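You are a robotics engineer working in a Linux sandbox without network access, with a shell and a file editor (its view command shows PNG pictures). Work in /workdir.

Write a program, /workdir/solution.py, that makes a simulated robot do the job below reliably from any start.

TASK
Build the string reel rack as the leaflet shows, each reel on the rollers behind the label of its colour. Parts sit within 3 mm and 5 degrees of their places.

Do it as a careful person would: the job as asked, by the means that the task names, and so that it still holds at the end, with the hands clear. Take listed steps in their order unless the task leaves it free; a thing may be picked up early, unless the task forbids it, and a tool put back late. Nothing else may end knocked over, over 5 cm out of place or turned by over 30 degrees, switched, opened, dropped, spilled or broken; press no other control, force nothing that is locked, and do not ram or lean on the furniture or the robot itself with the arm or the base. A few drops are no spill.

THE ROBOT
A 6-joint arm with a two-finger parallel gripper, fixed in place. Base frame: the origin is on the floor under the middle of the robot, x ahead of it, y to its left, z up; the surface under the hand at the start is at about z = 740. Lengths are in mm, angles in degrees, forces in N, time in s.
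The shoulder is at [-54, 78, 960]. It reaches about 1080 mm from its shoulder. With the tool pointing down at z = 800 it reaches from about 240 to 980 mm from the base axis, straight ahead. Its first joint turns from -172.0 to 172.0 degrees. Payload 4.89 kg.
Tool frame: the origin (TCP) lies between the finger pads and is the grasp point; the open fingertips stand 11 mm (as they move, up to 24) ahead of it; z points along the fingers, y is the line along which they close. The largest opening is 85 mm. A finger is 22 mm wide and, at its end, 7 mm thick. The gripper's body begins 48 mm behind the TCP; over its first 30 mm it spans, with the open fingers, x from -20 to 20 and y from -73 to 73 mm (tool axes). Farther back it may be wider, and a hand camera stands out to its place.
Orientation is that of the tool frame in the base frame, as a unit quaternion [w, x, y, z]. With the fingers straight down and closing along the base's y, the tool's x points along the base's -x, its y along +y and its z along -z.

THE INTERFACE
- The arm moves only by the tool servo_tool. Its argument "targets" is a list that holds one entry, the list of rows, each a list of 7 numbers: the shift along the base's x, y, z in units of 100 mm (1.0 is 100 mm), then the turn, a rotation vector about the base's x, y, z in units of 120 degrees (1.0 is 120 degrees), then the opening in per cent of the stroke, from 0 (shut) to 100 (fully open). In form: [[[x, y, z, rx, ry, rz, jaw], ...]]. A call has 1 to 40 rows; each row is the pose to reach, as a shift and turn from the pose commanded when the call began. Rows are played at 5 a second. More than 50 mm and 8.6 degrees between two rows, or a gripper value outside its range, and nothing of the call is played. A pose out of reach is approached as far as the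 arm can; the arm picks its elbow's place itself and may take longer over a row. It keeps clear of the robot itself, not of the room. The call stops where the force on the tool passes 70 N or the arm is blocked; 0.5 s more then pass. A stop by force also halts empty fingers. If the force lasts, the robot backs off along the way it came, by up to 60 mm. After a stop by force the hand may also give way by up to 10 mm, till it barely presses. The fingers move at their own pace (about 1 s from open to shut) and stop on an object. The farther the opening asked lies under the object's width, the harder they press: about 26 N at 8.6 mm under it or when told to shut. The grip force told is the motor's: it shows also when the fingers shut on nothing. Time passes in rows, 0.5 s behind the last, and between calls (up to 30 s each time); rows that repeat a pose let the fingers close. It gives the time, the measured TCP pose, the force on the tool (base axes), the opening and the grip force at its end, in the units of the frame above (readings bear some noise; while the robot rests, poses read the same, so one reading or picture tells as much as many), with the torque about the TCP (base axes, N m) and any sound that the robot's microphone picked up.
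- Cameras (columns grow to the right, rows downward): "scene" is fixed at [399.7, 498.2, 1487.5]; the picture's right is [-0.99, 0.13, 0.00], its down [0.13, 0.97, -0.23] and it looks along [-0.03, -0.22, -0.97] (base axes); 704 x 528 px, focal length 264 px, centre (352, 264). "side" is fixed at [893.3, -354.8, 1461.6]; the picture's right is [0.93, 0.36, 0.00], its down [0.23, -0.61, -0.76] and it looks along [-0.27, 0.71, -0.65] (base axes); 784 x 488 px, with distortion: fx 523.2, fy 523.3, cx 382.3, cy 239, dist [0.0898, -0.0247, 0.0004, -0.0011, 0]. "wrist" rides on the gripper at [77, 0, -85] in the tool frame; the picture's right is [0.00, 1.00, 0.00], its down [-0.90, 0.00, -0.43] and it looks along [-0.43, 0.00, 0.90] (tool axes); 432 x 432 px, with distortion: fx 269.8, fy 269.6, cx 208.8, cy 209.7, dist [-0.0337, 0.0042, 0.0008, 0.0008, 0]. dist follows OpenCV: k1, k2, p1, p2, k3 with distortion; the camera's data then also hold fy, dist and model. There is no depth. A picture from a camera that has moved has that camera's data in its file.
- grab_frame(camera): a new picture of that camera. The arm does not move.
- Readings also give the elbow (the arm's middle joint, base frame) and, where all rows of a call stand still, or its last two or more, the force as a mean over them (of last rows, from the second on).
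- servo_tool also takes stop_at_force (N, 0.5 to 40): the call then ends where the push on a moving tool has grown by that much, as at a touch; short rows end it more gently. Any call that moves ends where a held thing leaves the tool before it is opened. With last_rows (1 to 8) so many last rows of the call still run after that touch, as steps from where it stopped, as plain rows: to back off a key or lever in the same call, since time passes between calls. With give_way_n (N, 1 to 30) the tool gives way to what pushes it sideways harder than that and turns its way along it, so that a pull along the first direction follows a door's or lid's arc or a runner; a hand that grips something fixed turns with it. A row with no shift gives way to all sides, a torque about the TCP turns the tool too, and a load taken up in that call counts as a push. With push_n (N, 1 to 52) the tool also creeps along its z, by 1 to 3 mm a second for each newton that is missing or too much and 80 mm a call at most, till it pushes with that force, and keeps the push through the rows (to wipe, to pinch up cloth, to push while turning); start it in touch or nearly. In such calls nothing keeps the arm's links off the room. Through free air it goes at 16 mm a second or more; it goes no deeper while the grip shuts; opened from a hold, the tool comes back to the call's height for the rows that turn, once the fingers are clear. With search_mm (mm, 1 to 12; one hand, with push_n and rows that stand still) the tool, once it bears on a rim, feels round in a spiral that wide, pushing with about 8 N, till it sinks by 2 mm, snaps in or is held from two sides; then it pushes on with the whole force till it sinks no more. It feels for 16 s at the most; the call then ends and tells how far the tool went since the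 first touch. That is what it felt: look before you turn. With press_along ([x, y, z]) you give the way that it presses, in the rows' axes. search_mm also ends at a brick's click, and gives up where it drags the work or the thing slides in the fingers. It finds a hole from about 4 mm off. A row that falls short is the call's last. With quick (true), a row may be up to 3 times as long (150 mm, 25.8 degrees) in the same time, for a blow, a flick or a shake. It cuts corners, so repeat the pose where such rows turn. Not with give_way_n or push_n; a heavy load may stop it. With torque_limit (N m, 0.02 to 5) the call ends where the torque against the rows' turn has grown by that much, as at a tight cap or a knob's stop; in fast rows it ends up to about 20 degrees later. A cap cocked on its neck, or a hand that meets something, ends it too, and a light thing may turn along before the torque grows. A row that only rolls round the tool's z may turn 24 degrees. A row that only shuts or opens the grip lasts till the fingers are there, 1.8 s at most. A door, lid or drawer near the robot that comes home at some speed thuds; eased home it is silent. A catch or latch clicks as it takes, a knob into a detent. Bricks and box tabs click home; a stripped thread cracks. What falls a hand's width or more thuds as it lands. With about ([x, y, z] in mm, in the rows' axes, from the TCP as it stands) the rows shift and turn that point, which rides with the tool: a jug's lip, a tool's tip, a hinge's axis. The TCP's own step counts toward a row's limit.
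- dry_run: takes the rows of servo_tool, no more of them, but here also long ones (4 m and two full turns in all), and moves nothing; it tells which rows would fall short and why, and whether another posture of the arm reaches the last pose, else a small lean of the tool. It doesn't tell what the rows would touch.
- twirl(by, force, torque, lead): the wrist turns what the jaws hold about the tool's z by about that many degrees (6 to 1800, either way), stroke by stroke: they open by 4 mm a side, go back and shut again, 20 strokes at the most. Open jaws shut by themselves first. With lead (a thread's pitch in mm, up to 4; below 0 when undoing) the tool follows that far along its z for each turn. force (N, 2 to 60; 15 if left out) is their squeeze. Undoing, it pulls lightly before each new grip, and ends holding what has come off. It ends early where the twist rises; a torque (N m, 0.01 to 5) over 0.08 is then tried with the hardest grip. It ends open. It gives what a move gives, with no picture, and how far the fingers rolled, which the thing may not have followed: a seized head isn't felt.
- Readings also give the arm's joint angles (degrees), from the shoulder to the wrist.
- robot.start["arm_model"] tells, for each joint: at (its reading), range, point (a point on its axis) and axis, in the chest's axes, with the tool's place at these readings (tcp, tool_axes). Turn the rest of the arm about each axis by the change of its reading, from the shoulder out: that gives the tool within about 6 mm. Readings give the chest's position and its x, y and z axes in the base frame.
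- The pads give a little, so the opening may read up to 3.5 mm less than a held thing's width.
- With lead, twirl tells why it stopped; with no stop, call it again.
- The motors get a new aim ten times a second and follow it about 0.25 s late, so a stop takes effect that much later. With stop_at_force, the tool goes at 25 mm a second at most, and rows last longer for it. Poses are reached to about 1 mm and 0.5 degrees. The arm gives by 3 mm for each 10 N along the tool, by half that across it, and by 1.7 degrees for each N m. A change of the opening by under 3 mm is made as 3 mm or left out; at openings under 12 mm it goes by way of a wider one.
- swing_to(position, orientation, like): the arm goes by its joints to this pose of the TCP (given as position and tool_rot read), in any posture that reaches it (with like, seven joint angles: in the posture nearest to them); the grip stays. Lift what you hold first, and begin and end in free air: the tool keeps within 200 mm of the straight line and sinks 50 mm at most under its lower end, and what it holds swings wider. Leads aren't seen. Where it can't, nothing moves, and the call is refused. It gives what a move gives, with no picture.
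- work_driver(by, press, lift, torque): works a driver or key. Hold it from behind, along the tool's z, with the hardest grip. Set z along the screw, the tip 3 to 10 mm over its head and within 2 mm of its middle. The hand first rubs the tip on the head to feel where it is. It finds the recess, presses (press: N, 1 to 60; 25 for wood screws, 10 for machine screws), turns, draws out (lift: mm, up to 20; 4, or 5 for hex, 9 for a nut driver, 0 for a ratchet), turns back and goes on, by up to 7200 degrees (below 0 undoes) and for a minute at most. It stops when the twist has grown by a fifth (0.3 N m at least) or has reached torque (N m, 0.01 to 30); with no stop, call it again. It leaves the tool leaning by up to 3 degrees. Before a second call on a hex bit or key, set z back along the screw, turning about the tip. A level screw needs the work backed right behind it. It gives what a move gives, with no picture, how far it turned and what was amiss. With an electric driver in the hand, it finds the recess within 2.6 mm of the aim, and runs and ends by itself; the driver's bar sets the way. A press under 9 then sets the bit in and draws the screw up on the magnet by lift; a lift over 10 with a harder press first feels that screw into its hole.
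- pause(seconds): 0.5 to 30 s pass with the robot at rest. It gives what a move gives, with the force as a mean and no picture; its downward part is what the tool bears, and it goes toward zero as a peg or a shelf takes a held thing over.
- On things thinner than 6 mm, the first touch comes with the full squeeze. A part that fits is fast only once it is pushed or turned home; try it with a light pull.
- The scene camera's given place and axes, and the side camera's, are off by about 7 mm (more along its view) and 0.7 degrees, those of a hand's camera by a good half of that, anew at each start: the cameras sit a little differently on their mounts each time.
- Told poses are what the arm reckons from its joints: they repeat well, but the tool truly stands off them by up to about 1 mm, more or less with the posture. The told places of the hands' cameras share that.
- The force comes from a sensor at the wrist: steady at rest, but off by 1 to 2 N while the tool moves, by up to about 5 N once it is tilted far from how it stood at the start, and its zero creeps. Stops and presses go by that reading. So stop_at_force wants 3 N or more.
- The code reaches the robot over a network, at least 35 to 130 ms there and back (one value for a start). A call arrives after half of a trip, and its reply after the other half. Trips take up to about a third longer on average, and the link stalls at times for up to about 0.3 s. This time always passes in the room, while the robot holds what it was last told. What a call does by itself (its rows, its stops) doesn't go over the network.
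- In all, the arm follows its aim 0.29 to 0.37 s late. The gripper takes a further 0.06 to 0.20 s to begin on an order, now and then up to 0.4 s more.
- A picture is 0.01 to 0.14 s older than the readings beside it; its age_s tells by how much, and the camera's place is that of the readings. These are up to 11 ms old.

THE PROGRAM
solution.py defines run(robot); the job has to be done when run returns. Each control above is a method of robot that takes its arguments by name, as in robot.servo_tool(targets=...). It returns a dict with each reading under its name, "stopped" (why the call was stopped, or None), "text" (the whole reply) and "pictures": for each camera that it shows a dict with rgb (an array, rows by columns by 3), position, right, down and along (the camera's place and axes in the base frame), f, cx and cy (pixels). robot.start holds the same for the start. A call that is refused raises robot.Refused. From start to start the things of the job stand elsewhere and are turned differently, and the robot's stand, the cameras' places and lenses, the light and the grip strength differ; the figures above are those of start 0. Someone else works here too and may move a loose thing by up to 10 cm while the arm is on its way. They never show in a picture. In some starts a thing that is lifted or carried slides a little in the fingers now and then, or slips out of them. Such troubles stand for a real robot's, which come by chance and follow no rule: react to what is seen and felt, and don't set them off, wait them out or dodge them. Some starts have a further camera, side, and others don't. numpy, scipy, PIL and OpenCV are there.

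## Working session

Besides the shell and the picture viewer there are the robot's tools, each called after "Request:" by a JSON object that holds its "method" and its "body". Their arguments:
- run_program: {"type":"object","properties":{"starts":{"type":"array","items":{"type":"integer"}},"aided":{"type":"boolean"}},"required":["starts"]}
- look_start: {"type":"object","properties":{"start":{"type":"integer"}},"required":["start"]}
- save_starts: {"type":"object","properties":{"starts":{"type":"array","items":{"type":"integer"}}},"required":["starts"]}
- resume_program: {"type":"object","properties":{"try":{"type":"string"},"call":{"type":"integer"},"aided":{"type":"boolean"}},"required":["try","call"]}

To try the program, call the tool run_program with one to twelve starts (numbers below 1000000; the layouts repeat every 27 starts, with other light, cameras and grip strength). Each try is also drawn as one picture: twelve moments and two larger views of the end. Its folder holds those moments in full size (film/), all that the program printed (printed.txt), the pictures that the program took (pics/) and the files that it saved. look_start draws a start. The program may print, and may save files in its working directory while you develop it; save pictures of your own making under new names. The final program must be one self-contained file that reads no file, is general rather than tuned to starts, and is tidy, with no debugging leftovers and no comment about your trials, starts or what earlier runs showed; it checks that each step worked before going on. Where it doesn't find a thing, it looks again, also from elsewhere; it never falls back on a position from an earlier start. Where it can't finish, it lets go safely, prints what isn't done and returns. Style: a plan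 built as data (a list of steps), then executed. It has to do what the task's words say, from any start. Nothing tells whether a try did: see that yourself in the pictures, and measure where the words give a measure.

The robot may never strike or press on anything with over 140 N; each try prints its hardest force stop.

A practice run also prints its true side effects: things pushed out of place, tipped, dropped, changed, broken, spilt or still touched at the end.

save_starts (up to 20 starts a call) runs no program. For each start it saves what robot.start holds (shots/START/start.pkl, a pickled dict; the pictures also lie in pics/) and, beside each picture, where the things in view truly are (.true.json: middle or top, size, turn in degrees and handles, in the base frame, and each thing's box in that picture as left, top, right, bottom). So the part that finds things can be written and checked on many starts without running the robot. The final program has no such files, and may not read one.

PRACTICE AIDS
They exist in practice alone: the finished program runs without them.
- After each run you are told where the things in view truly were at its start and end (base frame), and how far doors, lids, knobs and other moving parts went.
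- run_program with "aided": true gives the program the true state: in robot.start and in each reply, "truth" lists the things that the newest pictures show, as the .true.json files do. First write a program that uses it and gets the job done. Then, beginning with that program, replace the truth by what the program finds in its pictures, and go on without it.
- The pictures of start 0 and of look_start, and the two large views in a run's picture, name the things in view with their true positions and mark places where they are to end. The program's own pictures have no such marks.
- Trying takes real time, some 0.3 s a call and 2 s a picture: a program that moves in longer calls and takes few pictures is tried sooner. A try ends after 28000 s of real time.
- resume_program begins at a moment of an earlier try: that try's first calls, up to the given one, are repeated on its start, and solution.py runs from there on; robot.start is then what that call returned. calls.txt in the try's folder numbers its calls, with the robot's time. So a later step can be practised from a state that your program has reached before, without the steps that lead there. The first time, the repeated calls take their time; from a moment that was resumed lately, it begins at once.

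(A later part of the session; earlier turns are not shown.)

View /workdir/dev/a.png

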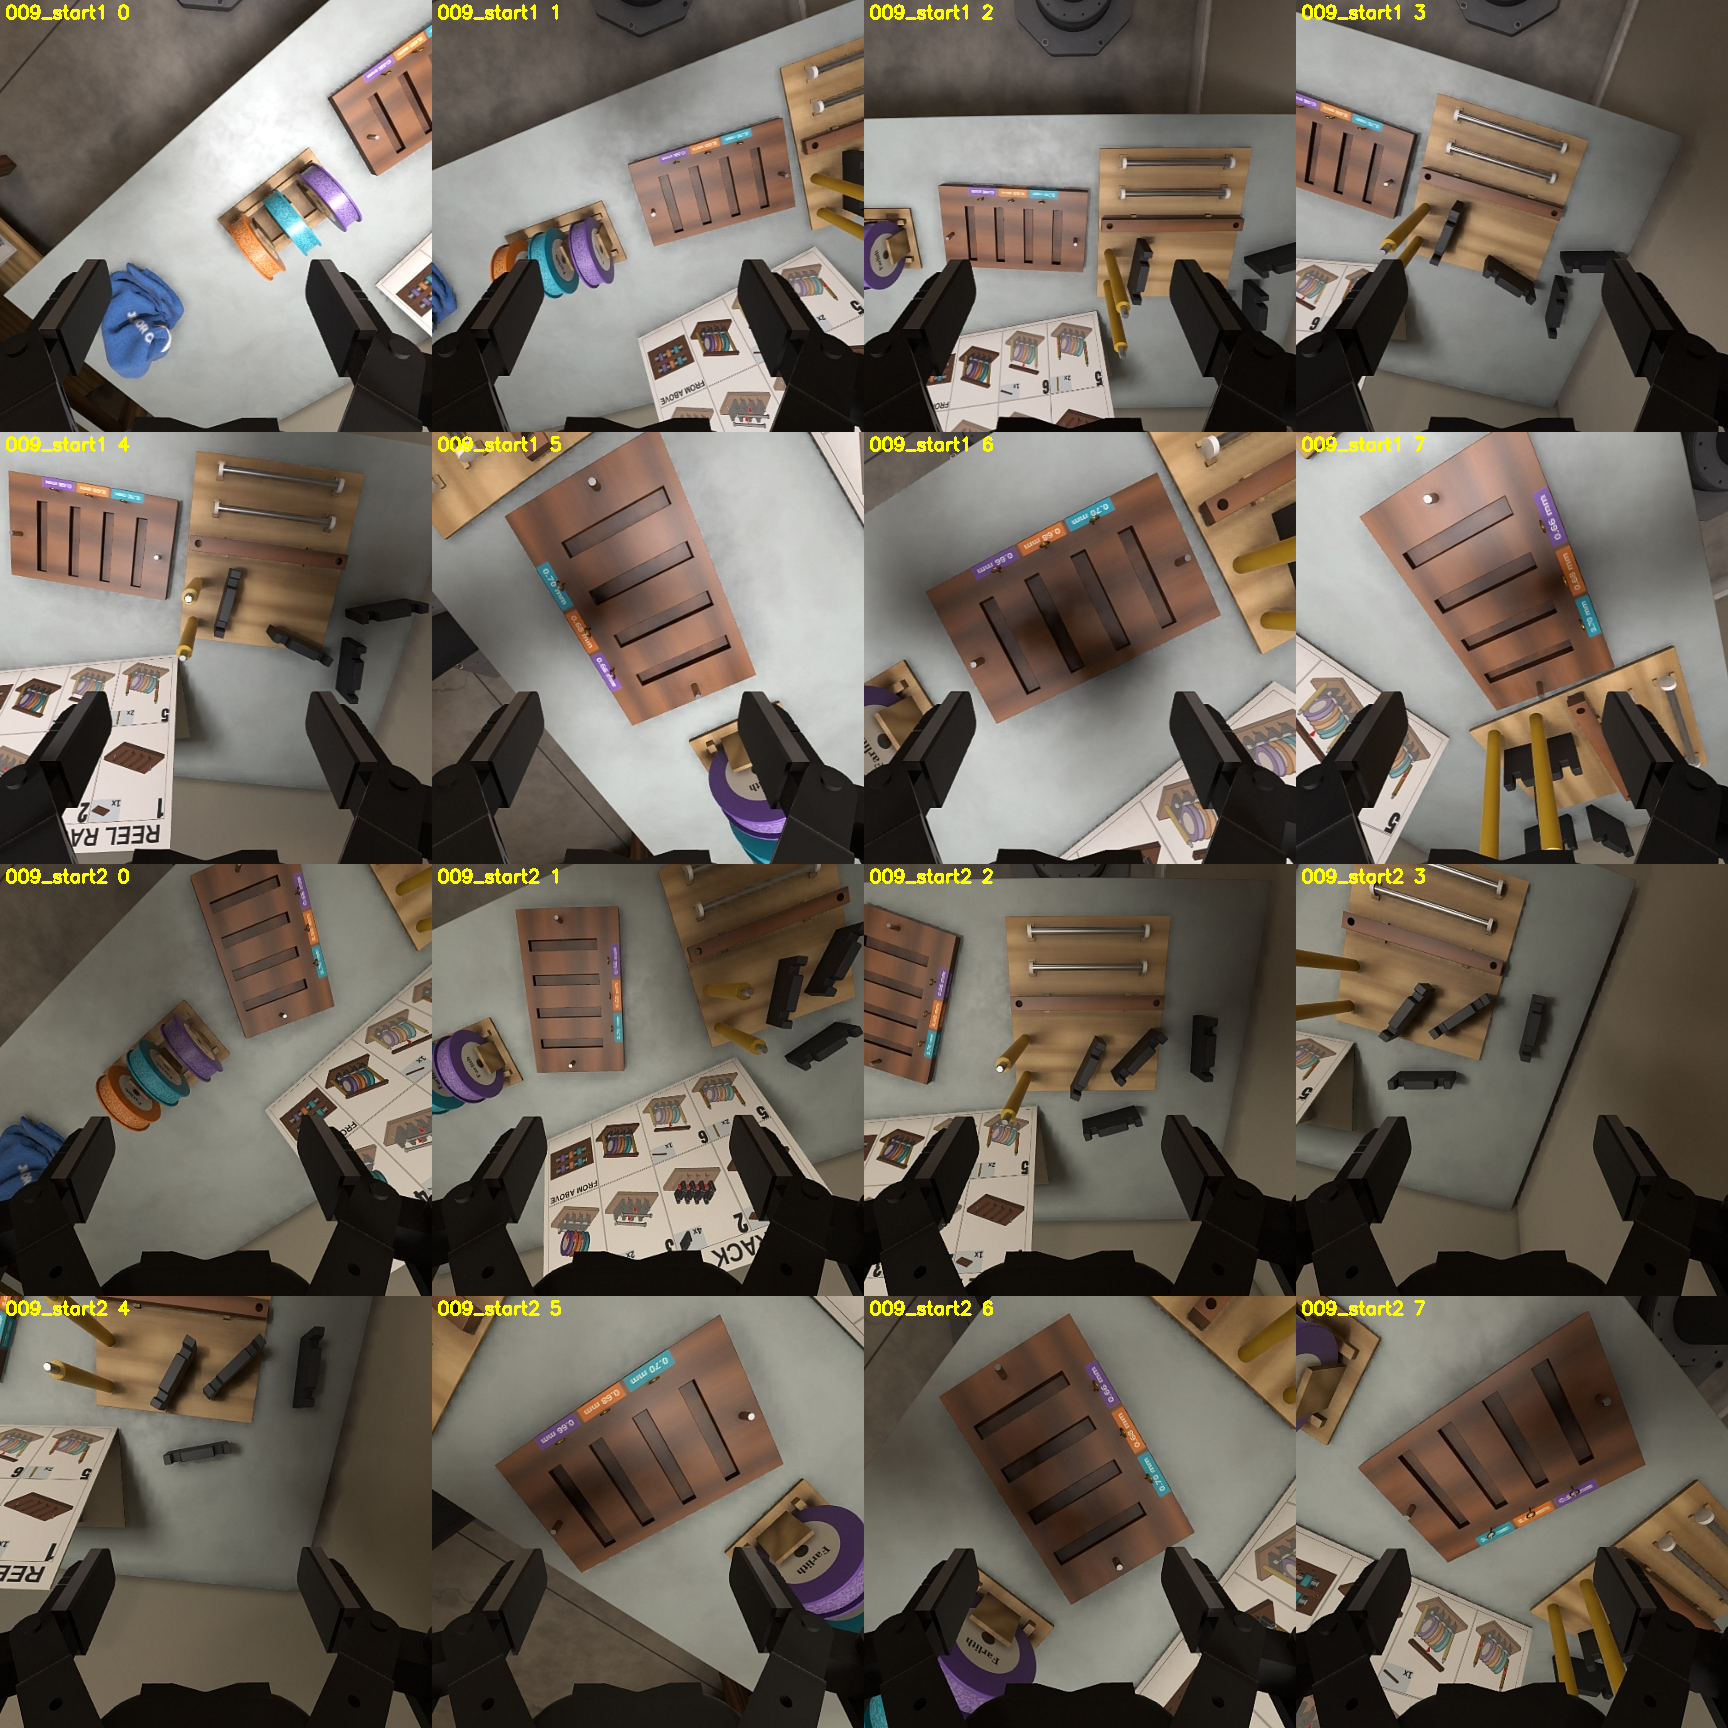

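Request:
{"method": "run_program", "body": {"starts": [3,6,7,8,11,13,15,16,17,23,24,26], "aided": true}}

```text
start 3: the program ran to its end; ended at 396 s after 221 calls; force stops 0; side effects: none; picture: runs/010_start3/film.png
truly, at the start (base frame, mm): reel rack base middle [617.0, 281.0, 763.0], turned -97.0 degrees; black divider middle [406.0, 775.0, 770.0], turned 171.0 degrees; black divider middle [387.0, 644.0, 778.0], turned -141.0 degrees; black divider middle [584.0, 613.0, 770.0], turned -140.0 degrees; black divider middle [470.0, 510.0, 778.0], turned -41.0 degrees; steel roller middle [281.0, 426.0, 758.0], turned -140.0 degrees; yellow upright middle [490.0, 453.0, 841.0], turned -50.0 degrees; steel roller middle [323.0, 462.0, 758.0], turned -140.0 degrees; yellow upright middle [544.0, 498.0, 841.0], turned -50.0 degrees; wooden top bar middle [317.0, 538.0, 763.0], turned -54.0 degrees; teal string reel middle [832.0, 96.0, 808.0], turned -135.0 degrees; orange string reel middle [881.0, 47.0, 808.0], turned -135.0 degrees; purple string reel middle [785.0, 149.0, 808.0], turned -135.0 degrees; reel board middle [833.0, 98.0, 771.0], turned -45.0 degrees
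truly, at the end (base frame, mm): reel rack base middle [617.0, 281.0, 763.0], turned -97.0 degrees; black divider middle [638.0, 360.0, 780.0], turned 83.0 degrees; black divider middle [631.0, 306.0, 780.0], turned 83.0 degrees; black divider middle [625.0, 253.0, 780.0], turned -97.0 degrees; black divider middle [618.0, 199.0, 780.0], turned -97.0 degrees; steel roller middle [593.0, 284.0, 800.0], turned 173.0 degrees; yellow upright middle [614.0, 164.0, 855.0], turned -22.0 degrees; steel roller middle [663.0, 276.0, 800.0], turned -7.0 degrees; yellow upright middle [642.0, 395.0, 855.0], turned -173.0 degrees; wooden top bar middle [628.0, 279.0, 937.0], turned -97.0 degrees; teal string reel middle [635.0, 333.0, 855.0], turned 173.0 degrees; orange string reel middle [628.0, 279.0, 856.0], turned 173.0 degrees; purple string reel middle [621.0, 225.0, 856.0], turned 173.0 degrees; reel rack leaflet middle [838.0, 453.0, 873.0], turned -46.0 degrees; reel board middle [833.0, 98.0, 771.0], turned -45.0 degrees; rack parts board middle [379.0, 508.0, 754.0], turned -50.0 degrees
real 759 cpu 10

start 6: the program ran to its end; ended at 422 s after 228 calls; force stops 0; side effects: none; picture: runs/010_start6/film.png
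truly, at the start (base frame, mm): reel rack base middle [678.0, 235.0, 763.0], turned 31.0 degrees; black divider middle [467.0, 564.0, 778.0], turned 28.0 degrees; black divider middle [425.0, 768.0, 770.0], turned -21.0 degrees; black divider middle [564.0, 616.0, 770.0], turned 37.0 degrees; black divider middle [517.0, 594.0, 778.0], turned -136.0 degrees; steel roller middle [355.0, 373.0, 758.0], turned -136.0 degrees; yellow upright middle [561.0, 417.0, 841.0], turned -46.0 degrees; steel roller middle [394.0, 411.0, 758.0], turned -136.0 degrees; yellow upright middle [611.0, 466.0, 841.0], turned -46.0 degrees; wooden top bar middle [435.0, 452.0, 763.0], turned -46.0 degrees; teal string reel middle [859.0, 69.0, 808.0], turned -139.0 degrees; orange string reel middle [905.0, 16.0, 808.0], turned -139.0 degrees; purple string reel middle [816.0, 125.0, 808.0], turned -139.0 degrees; rack parts board middle [446.0, 462.0, 754.0], turned -46.0 degrees
truly, at the end (base frame, mm): reel rack base middle [678.0, 235.0, 763.0], turned 31.0 degrees; black divider middle [649.0, 231.0, 780.0], turned -149.0 degrees; black divider middle [603.0, 204.0, 780.0], turned -149.0 degrees; black divider middle [742.0, 286.0, 780.0], turned -149.0 degrees; black divider middle [696.0, 259.0, 780.0], turned -149.0 degrees; steel roller middle [691.0, 215.0, 800.0], turned -59.0 degrees; yellow upright middle [772.0, 304.0, 855.0], turned 148.0 degrees; steel roller middle [655.0, 276.0, 800.0], turned -59.0 degrees; yellow upright middle [645.0, 278.0, 103.0], turned -44.0 degrees; wooden top bar middle [672.0, 245.0, 928.0], turned 31.0 degrees; teal string reel middle [627.0, 218.0, 855.0], turned 121.0 degrees; orange string reel middle [673.0, 245.0, 855.0], turned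 121.0 degrees; purple string reel middle [719.0, 273.0, 855.0], turned 121.0 degrees; reel rack leaflet middle [876.0, 452.0, 873.0], turned -38.0 degrees; reel board middle [861.0, 70.0, 771.0], turned -49.0 degrees; rack parts board middle [446.0, 462.0, 754.0], turned -46.0 degrees
real 848 cpu 10

start 7: the program ran to its end; ended at 382 s after 220 calls; force stops 0; side effects: none; picture: runs/010_start7/film.png
truly, at the start (base frame, mm): reel rack base middle [601.0, 164.0, 763.0], turned 59.0 degrees; black divider middle [428.0, 523.0, 778.0], turned 130.0 degrees; black divider middle [298.0, 661.0, 770.0], turned 93.0 degrees; black divider middle [465.0, 487.0, 778.0], turned 125.0 degrees; black divider middle [460.0, 428.0, 778.0], turned -45.0 degrees; steel roller middle [269.0, 311.0, 758.0], turned -135.0 degrees; yellow upright middle [474.0, 357.0, 841.0], turned -45.0 degrees; steel roller middle [308.0, 350.0, 758.0], turned -135.0 degrees; yellow upright middle [524.0, 407.0, 841.0], turned -45.0 degrees; wooden top bar middle [349.0, 391.0, 763.0], turned -45.0 degrees; teal string reel middle [796.0, -10.0, 808.0], turned -135.0 degrees; orange string reel middle [846.0, -59.0, 808.0], turned -135.0 degrees; purple string reel middle [750.0, 43.0, 808.0], turned -135.0 degrees; rack parts board middle [359.0, 402.0, 754.0], turned -45.0 degrees; reel rack leaflet middle [863.0, 384.0, 873.0], turned -48.0 degrees
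truly, at the end (base frame, mm): reel rack base middle [601.0, 164.0, 763.0], turned 59.0 degrees; black divider middle [550.0, 100.0, 780.0], turned 59.0 degrees; black divider middle [578.0, 147.0, 780.0], turned 59.0 degrees; black divider middle [633.0, 240.0, 780.0], turned 59.0 degrees; black divider middle [605.0, 193.0, 780.0], turned -121.0 degrees; steel roller middle [622.0, 152.0, 800.0], turned -31.0 degrees; yellow upright middle [651.0, 269.0, 855.0], turned 179.0 degrees; steel roller middle [561.0, 189.0, 800.0], turned -31.0 degrees; yellow upright middle [532.0, 70.0, 855.0], turned -31.0 degrees; wooden top bar middle [592.0, 170.0, 937.0], turned 60.0 degrees; teal string reel middle [564.0, 124.0, 856.0], turned 149.0 degrees; orange string reel middle [592.0, 171.0, 856.0], turned 149.0 degrees; purple string reel middle [619.0, 217.0, 856.0], turned 149.0 degrees; reel board middle [798.0, -8.0, 771.0], turned -45.0 degrees; reel rack leaflet middle [863.0, 384.0, 873.0], turned -48.0 degrees; rack parts board middle [359.0, 402.0, 754.0], turned -45.0 degrees
real 726 cpu 10

start 8: the program ran to its end; ended at 374 s after 209 calls; force stops 0; side effects: none; picture: runs/010_start8/film.png
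truly, at the start (base frame, mm): reel rack base middle [612.0, 297.0, 763.0], turned -107.0 degrees; black divider middle [392.0, 664.0, 778.0], turned -49.0 degrees; black divider middle [429.0, 622.0, 778.0], turned -49.0 degrees; black divider middle [454.0, 533.0, 778.0], turned -159.0 degrees; black divider middle [373.0, 744.0, 770.0], turned 5.0 degrees; steel roller middle [302.0, 435.0, 758.0], turned -139.0 degrees; yellow upright middle [510.0, 465.0, 841.0], turned -49.0 degrees; steel roller middle [343.0, 471.0, 758.0], turned -139.0 degrees; yellow upright middle [563.0, 511.0, 841.0], turned -49.0 degrees; wooden top bar middle [387.0, 509.0, 763.0], turned -49.0 degrees; teal string reel middle [832.0, 96.0, 808.0], turned -135.0 degrees; orange string reel middle [881.0, 47.0, 808.0], turned -135.0 degrees; purple string reel middle [785.0, 149.0, 808.0], turned -135.0 degrees; rack parts board middle [399.0, 518.0, 754.0], turned -49.0 degrees
truly, at the end (base frame, mm): reel rack base middle [612.0, 297.0, 763.0], turned -107.0 degrees; black divider middle [614.0, 268.0, 780.0], turned -107.0 degrees; black divider middle [646.0, 371.0, 780.0], turned -107.0 degrees; black divider middle [598.0, 217.0, 780.0], turned -107.0 degrees; black divider middle [630.0, 320.0, 780.0], turned -107.0 degrees; steel roller middle [589.0, 304.0, 800.0], turned 163.0 degrees; yellow upright middle [588.0, 184.0, 855.0], turned -33.0 degrees; steel roller middle [656.0, 284.0, 800.0], turned 163.0 degrees; yellow upright middle [656.0, 405.0, 855.0], turned 178.0 degrees; wooden top bar middle [622.0, 294.0, 937.0], turned -107.0 degrees; teal string reel middle [639.0, 346.0, 855.0], turned 163.0 degrees; orange string reel middle [622.0, 294.0, 856.0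], turned 163.0 degrees; purple string reel middle [606.0, 243.0, 856.0], turned 163.0 degrees; reel rack leaflet middle [882.0, 493.0, 873.0], turned -44.0 degrees; reel board middle [833.0, 98.0, 771.0], turned -45.0 degrees; rack parts board middle [399.0, 518.0, 754.0], turned -49.0 degrees
real 663 cpu 10

start 11: the program ran to its end; ended at 398 s after 211 calls; force stops 0; side effects: none; picture: runs/010_start11/film.png
truly, at the start (base frame, mm): reel rack base middle [515.0, 350.0, 763.0], turned 35.0 degrees; black divider middle [259.0, 790.0, 770.0], turned -26.0 degrees; black divider middle [346.0, 684.0, 778.0], turned -45.0 degrees; black divider middle [468.0, 731.0, 770.0], turned -32.0 degrees; black divider middle [381.0, 639.0, 778.0], turned -53.0 degrees; steel roller middle [233.0, 488.0, 758.0], turned -135.0 degrees; yellow upright middle [439.0, 534.0, 841.0], turned -45.0 degrees; steel roller middle [272.0, 527.0, 758.0], turned -135.0 degrees; yellow upright middle [488.0, 583.0, 841.0], turned -45.0 degrees; wooden top bar middle [293.0, 550.0, 759.0], turned -45.0 degrees; teal string reel middle [736.0, 192.0, 808.0], turned -149.0 degrees; orange string reel middle [772.0, 131.0, 808.0], turned -149.0 degrees; purple string reel middle [704.0, 254.0, 808.0], turned -149.0 degrees; reel board middle [738.0, 193.0, 771.0], turned -59.0 degrees
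truly, at the end (base frame, mm): reel rack base middle [515.0, 350.0, 763.0], turned 35.0 degrees; black divider middle [442.0, 312.0, 780.0], turned -144.0 degrees; black divider middle [530.0, 375.0, 780.0], turned -144.0 degrees; black divider middle [486.0, 344.0, 780.0], turned -145.0 degrees; black divider middle [574.0, 407.0, 780.0], turned -145.0 degrees; steel roller middle [528.0, 331.0, 800.0], turned 126.0 degrees; yellow upright middle [603.0, 426.0, 855.0], turned 142.0 degrees; steel roller middle [272.0, 527.0, 758.0], turned -135.0 degrees; yellow upright middle [414.0, 292.0, 855.0], turned -70.0 degrees; wooden top bar middle [279.0, 556.0, 761.0], turned -42.0 degrees; teal string reel middle [404.0, 428.0, 801.0], turned -57.0 degrees; orange string reel middle [424.0, 625.0, 763.0], turned 12.0 degrees; purple string reel middle [479.0, 483.0, 800.0], turned -47.0 degrees; reel rack leaflet middle [770.0, 558.0, 873.0], turned -39.0 degrees; reel board middle [738.0, 193.0, 771.0], turned -59.0 degrees; rack parts board middle [323.0, 579.0, 754.0], turned -45.0 degrees
SETBACK the fingers met something
SETBACK the fingers met something
SETBACK the fingers met something
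SETBACK no room to grip the top bar
SETBACK no room to grip the top bar
SETBACK no room to grip the top bar
real 728 cpu 10

start 13: the program ran to its end; ended at 439 s after 233 calls; force stops 0; side effects: none; picture: runs/010_start13/film.png
truly, at the start (base frame, mm): reel rack base middle [619.0, 377.0, 763.0], turned -48.0 degrees; black divider middle [526.0, 737.0, 770.0], turned -140.0 degrees; black divider middle [389.0, 746.0, 778.0], turned 138.0 degrees; black divider middle [445.0, 643.0, 778.0], turned -50.0 degrees; black divider middle [481.0, 600.0, 778.0], turned -50.0 degrees; steel roller middle [280.0, 501.0, 758.0], turned -140.0 degrees; yellow upright middle [489.0, 529.0, 841.0], turned -50.0 degrees; steel roller middle [322.0, 536.0, 758.0], turned -140.0 degrees; yellow upright middle [542.0, 574.0, 841.0], turned -50.0 degrees; wooden top bar middle [376.0, 568.0, 763.0], turned 125.0 degrees; teal string reel middle [832.0, 167.0, 808.0], turned -135.0 degrees; orange string reel middle [881.0, 118.0, 808.0], turned -135.0 degrees; purple string reel middle [785.0, 219.0, 808.0], turned -135.0 degrees; rack parts board middle [378.0, 583.0, 754.0], turned -50.0 degrees
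truly, at the end (base frame, mm): reel rack base middle [619.0, 377.0, 763.0], turned -48.0 degrees; black divider middle [645.0, 364.0, 780.0], turned 132.0 degrees; black divider middle [573.0, 445.0, 780.0], turned 132.0 degrees; black divider middle [609.0, 404.0, 780.0], turned -48.0 degrees; black divider middle [681.0, 324.0, 780.0], turned -48.0 degrees; steel roller middle [601.0, 361.0, 800.0], turned 42.0 degrees; yellow upright middle [705.0, 298.0, 855.0], turned 29.0 degrees; steel roller middle [654.0, 408.0, 800.0], turned 42.0 degrees; yellow upright middle [501.0, 565.0, 764.0], turned -159.0 degrees; wooden top bar middle [627.0, 385.0, 928.0], turned -48.0 degrees; teal string reel middle [591.0, 424.0, 855.0], turned -138.0 degrees; orange string reel middle [628.0, 384.0, 855.0], turned -138.0 degrees; purple string reel middle [663.0, 343.0, 855.0], turned -138.0 degrees; reel rack leaflet middle [849.0, 510.0, 873.0], turned -53.0 degrees; reel board middle [833.0, 168.0, 771.0], turned -45.0 degrees; rack parts board middle [377.0, 583.0, 754.0], turned -50.0 degrees
SETBACK stopped in row 5: the held thing left the tool; the commanded pose is now the measured one
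real 851 cpu 10

start 15: the program ran to its end; ended at 396 s after 215 calls; force stops 0; side effects: none; picture: runs/010_start15/film.png
truly, at the start (base frame, mm): reel rack base middle [730.0, 339.0, 763.0], turned 122.0 degrees; black divider middle [482.0, 764.0, 770.0], turned 142.0 degrees; black divider middle [654.0, 681.0, 770.0], turned -160.0 degrees; black divider middle [554.0, 663.0, 778.0], turned 39.0 degrees; black divider middle [486.0, 624.0, 778.0], turned 59.0 degrees; steel roller middle [410.0, 453.0, 758.0], turned -135.0 degrees; yellow upright middle [616.0, 499.0, 841.0], turned -45.0 degrees; steel roller middle [449.0, 492.0, 758.0], turned -135.0 degrees; yellow upright middle [665.0, 548.0, 841.0], turned -45.0 degrees; wooden top bar middle [490.0, 533.0, 763.0], turned -45.0 degrees; teal string reel middle [938.0, 132.0, 808.0], turned -135.0 degrees; orange string reel middle [987.0, 82.0, 808.0], turned -135.0 degrees; purple string reel middle [891.0, 184.0, 808.0], turned -135.0 degrees; rack parts board middle [501.0, 543.0, 754.0], turned -45.0 degrees
truly, at the end (base frame, mm): reel rack base middle [730.0, 339.0, 763.0], turned 122.0 degrees; black divider middle [764.0, 265.0, 780.0], turned 122.0 degrees; black divider middle [678.0, 402.0, 780.0], turned 122.0 degrees; black divider middle [706.0, 356.0, 780.0], turned -58.0 degrees; black divider middle [735.0, 310.0, 780.0], turned 122.0 degrees; steel roller middle [751.0, 351.0, 800.0], turned -148.0 degrees; yellow upright middle [783.0, 235.0, 855.0], turned 28.0 degrees; steel roller middle [691.0, 314.0, 800.0], turned -148.0 degrees; yellow upright middle [659.0, 432.0, 855.0], turned -117.0 degrees; wooden top bar middle [722.0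, 335.0, 946.0], turned -57.0 degrees; teal string reel middle [749.0, 288.0, 855.0], turned -148.0 degrees; orange string reel middle [720.0, 334.0, 855.0], turned -148.0 degrees; purple string reel middle [692.0, 379.0, 855.0], turned -148.0 degrees; reel rack leaflet middle [971.0, 482.0, 873.0], turned -36.0 degrees; reel board middle [939.0, 133.0, 771.0], turned -45.0 degrees; rack parts board middle [500.0, 543.0, 754.0], turned -45.0 degrees
real 756 cpu 10

start 16: the program ran to its end; ended at 381 s after 213 calls; force stops 0; side effects: none; picture: runs/010_start16/film.png
truly, at the start (base frame, mm): reel rack base middle [575.0, 361.0, 763.0], turned -108.0 degrees; black divider middle [255.0, 796.0, 770.0], turned -137.0 degrees; black divider middle [370.0, 891.0, 770.0], turned 136.0 degrees; black divider middle [452.0, 733.0, 778.0], turned 102.0 degrees; black divider middle [481.0, 652.0, 778.0], turned -46.0 degrees; steel roller middle [289.0, 537.0, 758.0], turned -136.0 degrees; yellow upright middle [495.0, 581.0, 841.0], turned -46.0 degrees; steel roller middle [328.0, 576.0, 758.0], turned -136.0 degrees; yellow upright middle [545.0, 630.0, 841.0], turned -46.0 degrees; wooden top bar middle [369.0, 616.0, 763.0], turned -46.0 degrees; teal string reel middle [796.0, 202.0, 808.0], turned -135.0 degrees; orange string reel middle [846.0, 153.0, 808.0], turned -135.0 degrees; purple string reel middle [750.0, 255.0, 808.0], turned -135.0 degrees; rack parts board middle [380.0, 627.0, 754.0], turned -46.0 degrees
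truly, at the end (base frame, mm): reel rack base middle [575.0, 361.0, 763.0], turned -108.0 degrees; black divider middle [577.0, 333.0, 780.0], turned 72.0 degrees; black divider middle [561.0, 281.0, 780.0], turned 73.0 degrees; black divider middle [594.0, 384.0, 780.0], turned 72.0 degrees; black divider middle [610.0, 436.0, 780.0], turned -108.0 degrees; steel roller middle [552.0, 369.0, 800.0], turned 163.0 degrees; yellow upright middle [550.0, 247.0, 855.0], turned -26.0 degrees; steel roller middle [619.0, 348.0, 800.0], turned 163.0 degrees; yellow upright middle [620.0, 469.0, 855.0], turned 178.0 degrees; wooden top bar middle [586.0, 359.0, 937.0], turned -108.0 degrees; teal string reel middle [602.0, 410.0, 855.0], turned 163.0 degrees; orange string reel middle [586.0, 359.0, 855.0], turned 163.0 degrees; purple string reel middle [570.0, 308.0, 856.0], turned 163.0 degrees; reel rack leaflet middle [829.0, 592.0, 873.0], turned -38.0 degrees; reel board middle [798.0, 204.0, 771.0], turned -45.0 degrees; rack parts board middle [380.0, 627.0, 754.0], turned -46.0 degrees
SETBACK stopped in row 6: the held thing left the tool; the commanded pose is now the measured one
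real 713 cpu 9

start 17: the program ran to its end; ended at 334 s after 201 calls; force stops 0; side effects: none; picture: runs/010_start17/film.png
truly, at the start (base frame, mm): reel rack base middle [570.0, 157.0, 763.0], turned 138.0 degrees; black divider middle [520.0, 532.0, 770.0], turned -176.0 degrees; black divider middle [315.0, 615.0, 752.0], turned -45.0 degrees; black divider middle [425.0, 450.0, 778.0], turned 145.0 degrees; black divider middle [460.0, 428.0, 778.0], turned -45.0 degrees; steel roller middle [269.0, 311.0, 758.0], turned -135.0 degrees; yellow upright middle [474.0, 357.0, 841.0], turned -45.0 degrees; steel roller middle [308.0, 350.0, 758.0], turned -135.0 degrees; yellow upright middle [524.0, 407.0, 841.0], turned -45.0 degrees; wooden top bar middle [349.0, 391.0, 763.0], turned -45.0 degrees; teal string reel middle [796.0, -10.0, 808.0], turned -135.0 degrees; orange string reel middle [846.0, -59.0, 808.0], turned -135.0 degrees; purple string reel middle [750.0, 42.0, 808.0], turned -135.0 degrees; rack parts board middle [359.0, 402.0, 754.0], turned -45.0 degrees
truly, at the end (base frame, mm): reel rack base middle [570.0, 157.0, 763.0], turned 138.0 degrees; black divider middle [623.0, 94.0, 780.0], turned 138.0 degrees; black divider middle [315.0, 615.0, 752.0], turned -45.0 degrees; black divider middle [543.0, 167.0, 780.0], turned 138.0 degrees; black divider middle [583.0, 130.0, 780.0], turned -42.0 degrees; steel roller middle [587.0, 175.0, 800.0], turned -132.0 degrees; yellow upright middle [477.0, 227.0, 855.0], turned -102.0 degrees; steel roller middle [539.0, 123.0, 800.0], turned -132.0 degrees; yellow upright middle [648.0, 71.0, 855.0], turned 48.0 degrees; wooden top bar middle [563.0,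 149.0, 937.0], turned -42.0 degrees; teal string reel middle [603.0, 112.0, 856.0], turned -132.0 degrees; orange string reel middle [563.0, 149.0, 856.0], turned -132.0 degrees; purple string reel middle [523.0, 185.0, 855.0], turned -132.0 degrees; reel board middle [798.0, -8.0, 771.0], turned -45.0 degrees; reel rack leaflet middle [862.0, 373.0, 873.0], turned -47.0 degrees; rack parts board middle [359.0, 402.0, 754.0], turned -45.0 degrees
SETBACK no room to grip the divider
SETBACK no room to grip the divider
SETBACK no room to grip the divider
real 609 cpu 9

start 23: the program ran to its end; ended at 394 s after 228 calls; force stops 0; side effects: none; picture: runs/010_start23/film.png
truly, at the start (base frame, mm): reel rack base middle [499.0, 326.0, 763.0], turned -42.0 degrees; black divider middle [176.0, 734.0, 770.0], turned -28.0 degrees; black divider middle [351.0, 687.0, 778.0], turned 128.0 degrees; black divider middle [352.0, 617.0, 778.0], turned -43.0 degrees; black divider middle [392.0, 579.0, 778.0], turned -43.0 degrees; steel roller middle [204.0, 456.0, 758.0], turned -133.0 degrees; yellow upright middle [409.0, 508.0, 841.0], turned -43.0 degrees; steel roller middle [242.0, 496.0, 758.0], turned -133.0 degrees; yellow upright middle [457.0, 559.0, 841.0], turned -43.0 degrees; wooden top bar middle [282.0, 538.0, 763.0], turned -43.0 degrees; teal string reel middle [725.0, 132.0, 808.0], turned -135.0 degrees; orange string reel middle [775.0, 82.0, 808.0], turned -135.0 degrees; purple string reel middle [679.0, 184.0, 808.0], turned -135.0 degrees; rack parts board middle [292.0, 549.0, 754.0], turned -43.0 degrees
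truly, at the end (base frame, mm): reel rack base middle [499.0, 326.0, 763.0], turned -42.0 degrees; black divider middle [486.0, 352.0, 780.0], turned -42.0 degrees; black divider middle [527.0, 316.0, 780.0], turned 138.0 degrees; black divider middle [446.0, 388.0, 780.0], turned -42.0 degrees; black divider middle [567.0, 280.0, 780.0], turned -41.0 degrees; steel roller middle [484.0, 307.0, 800.0], turned 48.0 degrees; yellow upright middle [593.0, 257.0, 855.0], turned 33.0 degrees; steel roller middle [530.0, 360.0, 800.0], turned 48.0 degrees; yellow upright middle [420.0, 411.0, 855.0], turned -117.0 degrees; wooden top bar middle [507.0, 334.0, 937.0], turned 138.0 degrees; teal string reel middle [466.0, 370.0, 856.0], turned -132.0 degrees; orange string reel middle [507.0, 334.0, 856.0], turned -132.0 degrees; purple string reel middle [547.0, 298.0, 856.0], turned -132.0 degrees; reel rack leaflet middle [728.0, 447.0, 873.0], turned -35.0 degrees; reel board middle [727.0, 133.0, 771.0], turned -45.0 degrees; rack parts board middle [292.0, 549.0, 754.0], turned -43.0 degrees
SETBACK stopped in row 6: the held thing left the tool; the commanded pose is now the measured one
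real 748 cpu 10

start 24: the program ran to its end; ended at 419 s after 234 calls; force stops 0; side effects: none; picture: runs/010_start24/film.png
truly, at the start (base frame, mm): reel rack base middle [512.0, 157.0, 763.0], turned -35.0 degrees; black divider middle [411.0, 637.0, 770.0], turned -117.0 degrees; black divider middle [350.0, 539.0, 778.0], turned -45.0 degrees; black divider middle [318.0, 730.0, 770.0], turned -159.0 degrees; black divider middle [435.0, 491.0, 778.0], turned -1.0 degrees; steel roller middle [239.0, 342.0, 758.0], turned -135.0 degrees; yellow upright middle [444.0, 389.0, 841.0], turned -45.0 degrees; steel roller middle [277.0, 381.0, 758.0], turned -135.0 degrees; yellow upright middle [494.0, 439.0, 841.0], turned -45.0 degrees; wooden top bar middle [318.0, 422.0, 763.0], turned -45.0 degrees; teal string reel middle [761.0, 25.0, 808.0], turned -135.0 degrees; orange string reel middle [810.0, -24.0, 808.0], turned -135.0 degrees; purple string reel middle [714.0, 78.0, 808.0], turned -135.0 degrees; rack parts board middle [329.0, 433.0, 754.0], turned -45.0 degrees
truly, at the end (base frame, mm): reel rack base middle [512.0, 157.0, 763.0], turned -35.0 degrees; black divider middle [541.0, 151.0, 780.0], turned -35.0 degrees; black divider middle [452.0, 213.0, 780.0], turned -35.0 degrees; black divider middle [496.0, 182.0, 780.0], turned 145.0 degrees; black divider middle [585.0, 120.0, 780.0], turned 145.0 degrees; steel roller middle [499.0, 138.0, 800.0], turned -125.0 degrees; yellow upright middle [423.0, 233.0, 855.0], turned -95.0 degrees; steel roller middle [539.0, 195.0, 800.0], turned -125.0 degrees; yellow upright middle [614.0, 100.0, 855.0], turned 53.0 degrees; wooden top bar middle [322.0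, 418.0, 760.0], turned -22.0 degrees; teal string reel middle [475.0, 197.0, 856.0], turned -125.0 degrees; orange string reel middle [519.0, 166.0, 856.0], turned -125.0 degrees; purple string reel middle [563.0, 135.0, 856.0], turned -125.0 degrees; rack parts board middle [329.0, 433.0, 754.0], turned -45.0 degrees
SETBACK the arm was stopped on its way: stopped in row 8: the held thing left the tool; the commanded pose is now the measured one
SETBACK the arm was stopped on its way: stopped in row 5: the held thing left the tool; the commanded pose is now the measured one
SETBACK the fingers met something
SETBACK the fingers met something
real 765 cpu 9

start 26: the program ran to its end; ended at 409 s after 224 calls; force stops 0; side effects: none; picture: runs/010_start26/film.png
truly, at the start (base frame, mm): reel rack base middle [669.0, 332.0, 763.0], turned 52.0 degrees; black divider middle [392.0, 772.0, 770.0], turned 0.0 degrees; black divider middle [461.0, 650.0, 778.0], turned -44.0 degrees; black divider middle [498.0, 578.0, 778.0], turned -71.0 degrees; black divider middle [531.0, 718.0, 770.0], turned 46.0 degrees; steel roller middle [350.0, 453.0, 758.0], turned -134.0 degrees; yellow upright middle [556.0, 501.0, 841.0], turned -44.0 degrees; steel roller middle [389.0, 492.0, 758.0], turned -134.0 degrees; yellow upright middle [605.0, 551.0, 841.0], turned -44.0 degrees; wooden top bar middle [430.0, 533.0, 763.0], turned -44.0 degrees; teal string reel middle [841.0, 160.0, 808.0], turned -143.0 degrees; orange string reel middle [883.0, 104.0, 808.0], turned -143.0 degrees; purple string reel middle [802.0, 218.0, 808.0], turned -143.0 degrees; rack parts board middle [440.0, 544.0, 754.0], turned -44.0 degrees
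truly, at the end (base frame, mm): reel rack base middle [669.0, 332.0, 763.0], turned 52.0 degrees; black divider middle [677.0, 360.0, 780.0], turned -128.0 degrees; black divider middle [611.0, 275.0, 780.0], turned -128.0 degrees; black divider middle [644.0, 317.0, 780.0], turned -128.0 degrees; black divider middle [710.0, 403.0, 780.0], turned -128.0 degrees; steel roller middle [688.0, 318.0, 800.0], turned -37.0 degrees; yellow upright middle [589.0, 247.0, 855.0], turned -41.0 degrees; steel roller middle [633.0, 361.0, 800.0], turned -38.0 degrees; yellow upright middle [731.0, 431.0, 855.0], turned 172.0 degrees; wooden top bar middle [661.0, 339.0, 937.0], turned 53.0 degrees; teal string reel middle [628.0, 297.0, 856.0], turned 143.0 degrees; orange string reel middle [661.0, 340.0, 856.0], turned 143.0 degrees; purple string reel middle [694.0, 383.0, 856.0], turned 142.0 degrees; reel rack leaflet middle [917.0, 524.0, 873.0], turned -36.0 degrees; reel board middle [842.0, 161.0, 771.0], turned -53.0 degrees; rack parts board middle [440.0, 544.0, 754.0], turned -44.0 degrees
real 797 cpu 9
```

```bash
cd /workdir; f(){ awk -v a="$2" -v n="$3" '$0~a{c++} c>=1{print; if(++k>=n) exit}' <(grep -v -E "choice|swell|settle" runs/$1/trace.txt) | cut -c1-190; echo; }; f 010_start6 "step upright" 30;  f 010_start13 "step upright" 30; f 010_start15 "step top bar" 22; f 010_start24 "step top bar" 22; grep -B3 -A1 "PRINT" runs/010_start{16,23,24,13}/trace.txt | grep -E "true|PRINT" | cut -c1-190
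```

```text
[164] == step upright [-116.    0.    0.]
[166] view 37
[166] fit part 0.89 130 [ 0.72 -1.1   0.04] [-0.03  0.08  0.  ]
[169] gripped 19.8 [0.6 0.1 0.2]
[170]    true yellow upright [611.0, 465.0, 911.0] -45.0 0 in tool [ 0.2  0.7 60.4] w 19.8
[170] lifted 19.8 [ 0.3  0.6 -1.1]
[171]    true yellow upright [573.0, 185.0, 1029.0] -59.0 0 in tool [ 0.7 -0.2 60.8] w 19.8
[172] view 38
[172] fit held [0.65 0.48 0.45 0.51] 100 [-2.14 -0.99  1.24] [-0.28  0.59 -0.  ] centre [-1.56 -0.74 62.08]
[172] fit rack 0.8 345 [ 0.07 -0.2  -0.04] [ 0.   -0.   -0.03]
[173]    true yellow upright [572.0, 185.0, 899.0] -62.0 1 in tool [ 0.5  0.1 62.5] w 19.8
[174] view 39
[174] fit held [0.65 0.66 0.56 0.36] 103 [0.5  0.43 5.97] [ 0.16 -0.61 -0.  ] centre [-1.61 -0.46 68.02]
[174] fit rack 0.83 264 [0.13 0.23 0.01] [0.01 0.   0.01]
[175]    true yellow upright [571.0, 185.0, 905.0] -62.0 0 in tool [ 1.1  0.  62.7] w 19.8
[176]    true yellow upright [571.0, 185.0, 888.0] -62.0 0 in tool [ 1.2 -0.1 62.2] w 19.8
[183] TEXT ["stopped in row 7: the force on the tool changed by as much as was asked; the commanded pose now lies on the row's line, as far along as the tool got"]
[183]    true yellow upright [571.0, 185.0, 879.0] -62.0 1 in tool [ 0.7 -0.1 62. ] w 19.8
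[183] inserted upright True before [  0.03  -0.38 -26.7 ] after [  0.25  -0.19 -17.8 ] [ 0.5 -0.3  0.6]
[184] TEXT ['the tool went since the first touch: [-1.0, -1.2, -0.4]']
[184] searched None [  1.13  -1.35 -17.6 ] [1.1 0.8 6. ]
[185] TEXT ["stopped in row 3: the force on the tool changed by as much as was asked; the commanded pose now lies on the row's line, as far along as the tool got"]
[185] inserted2 stopped in row 3: the force on the tool changed by as much as was asked; the commanded pose now lies on the row's line, as far along as the tool got [  1.12  -1.45 -17.6 ] [ 
[186]    true yellow upright [518.0, 142.0, 846.0] -53.0 48 in tool [ 60.7 -25.3  95. ] w 28.9
[187] TEXT ['heard: thud']
[187]    true yellow upright [645.0, 278.0, 103.0] -44.0 84 in tool [-98.3  76.4 897.5] w 28.9
[189] view 40
[189] fit rack 0.79 600 [-0.17 -0.28 -0.1 ] [0.   0.02 0.09]
[189] == step upright [116.   0.   0.]
[191] view 41

[176] == step upright [-116.    0.    0.]
[178] view 39
[178] fit part 0.94 130 [-0.47 -0.2  -0.17] [-0.01 -0.08  0.  ]
[181] gripped 20.0 [-0.2  0.4  0.5]
[182]    true yellow upright [542.0, 574.0, 911.0] -50.0 0 in tool [-0.6 -0.2 60.2] w 20.0
[182] lifted 20.0 [-0.2  0.4 -1. ]
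[183]    true yellow upright [549.0, 470.0, 1029.0] -123.0 0 in tool [ 0.2 -0.6 60. ] w 20.0
[184] view 40
[184] fit held [0.79 0.82 0.58 0.56] 101 [-1.45  0.52  6.21] [ 0.43 -0.38 -0.  ] centre [-1.72  0.14 67.04]
[184] fit rack 0.84 376 [ 0.5  -0.16 -0.08] [-0.01 -0.01  0.02]
[185]    true yellow upright [549.0, 471.0, 906.0] -123.0 1 in tool [-0.5  0.2 60. ] w 20.0
[186] view 41
[186] fit held [0.85 0.77 0.56 0.37] 99 [-0.44 -0.23 -0.1 ] [ 0.01 -0.05  0.  ] centre [-2.21 -0.1  66.94]
[186] fit rack 0.87 278 [-0.26  0.12  0.07] [-0.  0. -0.]
[188]    true yellow upright [548.0, 472.0, 889.0] -123.0 1 in tool [-0.   0.  59.9] w 20.0
[189] TEXT ["stopped in row 8: the force on the tool changed by as much as was asked; the commanded pose now lies on the row's line, as far along as the tool got"]
[189]    true yellow upright [548.0, 472.0, 879.0] -123.0 1 in tool [-0.2  0.1 60.1] w 20.0
[189] inserted upright True before [  0.29   0.51 -26.73] after [  0.36   0.35 -16.93] [-0.5  0.5  0.6]
[190] TEXT ['the tool went since the first touch: [1.5, -0.6, -0.3]']
[190] searched None [ -1.05   0.8  -16.54] [-1.4  0.9  6.4]
[191] TEXT ["stopped in row 3: the force on the tool changed by as much as was asked; the commanded pose now lies on the row's line, as far along as the tool got"]
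[191] inserted2 stopped in row 3: the force on the tool changed by as much as was asked; the commanded pose now lies on the row's line, as far along as the tool got [ -1.36   0.87 -16.64] [-
[192]    true yellow upright [485.0, 530.0, 841.0] -50.0 3 in tool [85.4 13.2 99. ] w 28.4
[192]    true yellow upright [521.0, 505.0, 864.0] -129.0 29 in tool [41.8 12.1 75.4] w 28.4
[195] view 42
[195] fit rack 0.71 611 [-0.03  0.02  0.04] [-0.01  0.01 -0.07]
[195] == step upright [116.   0.   0.]
[195] RESYNC upright [489.  529.  840.5] [485.  530.  840.5]
[197] view 43
[197] fit part 0.36 130 [0.04 0.12 0.08] [-0.09  0.   -0.  ]

[198] == step top bar [  0.   0. 175.]
[200] view 45
[200] fit part 0.83 154 [-0.47 -1.22  1.1 ] [-0.12 -0.12  0.09]
[203] gripped 23.9 [-0.9  0.   1.1]
[204]    true wooden top bar [490.0, 532.0, 803.0] -45.0 0 in tool [-31.6   0.4  17. ] w 23.9
[204] lifted 23.9 [-1.   0.2 -0.5]
[205]    true wooden top bar [720.0, 334.0, 973.0] -58.0 0 in tool [-30.6  -0.   17.5] w 23.9
[206] view 46
[206] fit held [0.69 0.62 0.18 0.15] 75 [ 0.3  -0.29 -2.26] [ 0.    0.   -0.09] centre [-31.72  -0.24  13.86]
[206] fit rack 0.79 296 [-0.69 -0.04 -0.17] [0.   0.01 0.11]
[207]    true wooden top bar [721.0, 332.0, 972.0] -58.0 0 in tool [-31.8   0.3  17.3] w 23.9
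[208]    true wooden top bar [721.0, 333.0, 955.0] -58.0 0 in tool [-31.    0.5  16.8] w 23.9
[209] TEXT ["stopped in row 9: the force on the tool changed by as much as was asked; the commanded pose now lies on the row's line, as far along as the tool got"]
[209]    true wooden top bar [721.0, 333.0, 947.0] -58.0 4 in tool [-30.9  -0.   14.4] w 23.9
[209] inserted top bar True before [ -0.31  -0.08 -20.91] after [ -0.35   0.47 -10.41] [-0.9  0.1  1.9]
[210] TEXT ['the tool went since the first touch: [-0.5, -1.7, 0.0]']
[210]    true yellow upright [780.0, 232.0, 855.0] 28.0 2 in tool [-146.7   -0.8  106.2] w 23.9
[210]    true wooden top bar [720.0, 331.0, 947.0] -59.0 4 in tool [-31.   -0.3  14.1] w 23.9
[210] searched None [ -1.46  -0.66 -10.31] [0.3 0.5 6.3]
[211] TEXT ["stopped in row 3: the force on the tool changed by as much as was asked; the commanded pose now lies on the row's line, as far along as the tool got"]
[211] inserted2 stopped in row 3: the force on the tool changed by as much as was asked; the commanded pose now lies on the row's line, as far along as the tool got [ -0.9   -0.2  -10.42] [-
[212]    true yellow upright [783.0, 235.0, 855.0] 28.0 0 in tool [-145.7    1.   106.2] w 31.9

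[210] == step top bar [  0.   0. 175.]
[212] view 47
[212] fit part 0.85 154 [0.12 0.05 0.04] [0.01 0.01 0.22]
[215] gripped 24.0 [-0.4  0.   1.2]
[216]    true wooden top bar [318.0, 422.0, 802.0] -45.0 0 in tool [-32.2  -0.2  17.1] w 24.0
[216] lifted 24.0 [ 0.3 -0.3 -0.8]
[217] TEXT ['heard: thud', 'stopped in row 5: the held thing left the tool; the commanded pose is now the measured one']
[217]    true wooden top bar [322.0, 418.0, 760.0] -22.0 152 in tool [-38.2  -0.8 250.6] w 0.0
[217] PRINT SETBACK the arm was stopped on its way: stopped in row 5: the held thing left the tool; the commanded pose is now the measured one
[220] view 48
[220] == step top bar [  0.   0. 175.]
[220] RESYNC top bar [318.12 422.05 763.04] [322. 418. 760.]
[222] view 49
[222] fit part 0.83 147 [-0.43 -0.18 -0.2 ] [-0.02  0.04  0.14]
[224] TEXT ["stopped in row 10: the force on the tool changed by as much as was asked; the commanded pose now lies on the row's line, as far along as the tool got"]
[225] PRINT SETBACK the fingers met something
[227] view 50
[227] == step top bar [  0.   0. 175.]
[229] view 51
[229] fit part 0.87 147 [ 0.12  0.04 -0.08] [-0.03 -0.02  0.04]
[231] TEXT ["stopped in row 10: the force on the tool changed by as much as was asked; the commanded pose now lies on the row's line, as far along as the tool got"]
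[232] PRINT SETBACK the fingers met something

runs/010_start16/trace.txt-[67]    true black divider [369.0, 886.0, 770.0] 133.0 0 in tool [18.5 -3.6 93.9] w 0.0
runs/010_start16/trace.txt:[67] PRINT SETBACK stopped in row 6: the held thing left the tool; the commanded pose is now the measured one
runs/010_start23/trace.txt-[72]    true black divider [390.0, 578.0, 778.0] -43.0 0 in tool [-5.8  1.8 96.4] w 0.0
runs/010_start23/trace.txt:[72] PRINT SETBACK stopped in row 6: the held thing left the tool; the commanded pose is now the measured one
runs/010_start24/trace.txt-[42]    true black divider [315.0, 737.0, 770.0] -161.0 0 in tool [-124.4   18.8  266.2] w 0.0
runs/010_start24/trace.txt:[42] PRINT SETBACK the arm was stopped on its way: stopped in row 8: the held thing left the tool; the commanded pose is now the measured one
runs/010_start24/trace.txt-[217]    true wooden top bar [322.0, 418.0, 760.0] -22.0 152 in tool [-38.2  -0.8 250.6] w 0.0
runs/010_start24/trace.txt:[217] PRINT SETBACK the arm was stopped on its way: stopped in row 5: the held thing left the tool; the commanded pose is now the measured one
runs/010_start24/trace.txt:[225] PRINT SETBACK the fingers met something
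runs/010_start24/trace.txt:[232] PRINT SETBACK the fingers met something
runs/010_start13/trace.txt:[38] PRINT SETBACK stopped in row 5: the held thing left the tool; the commanded pose is now the measured one
```

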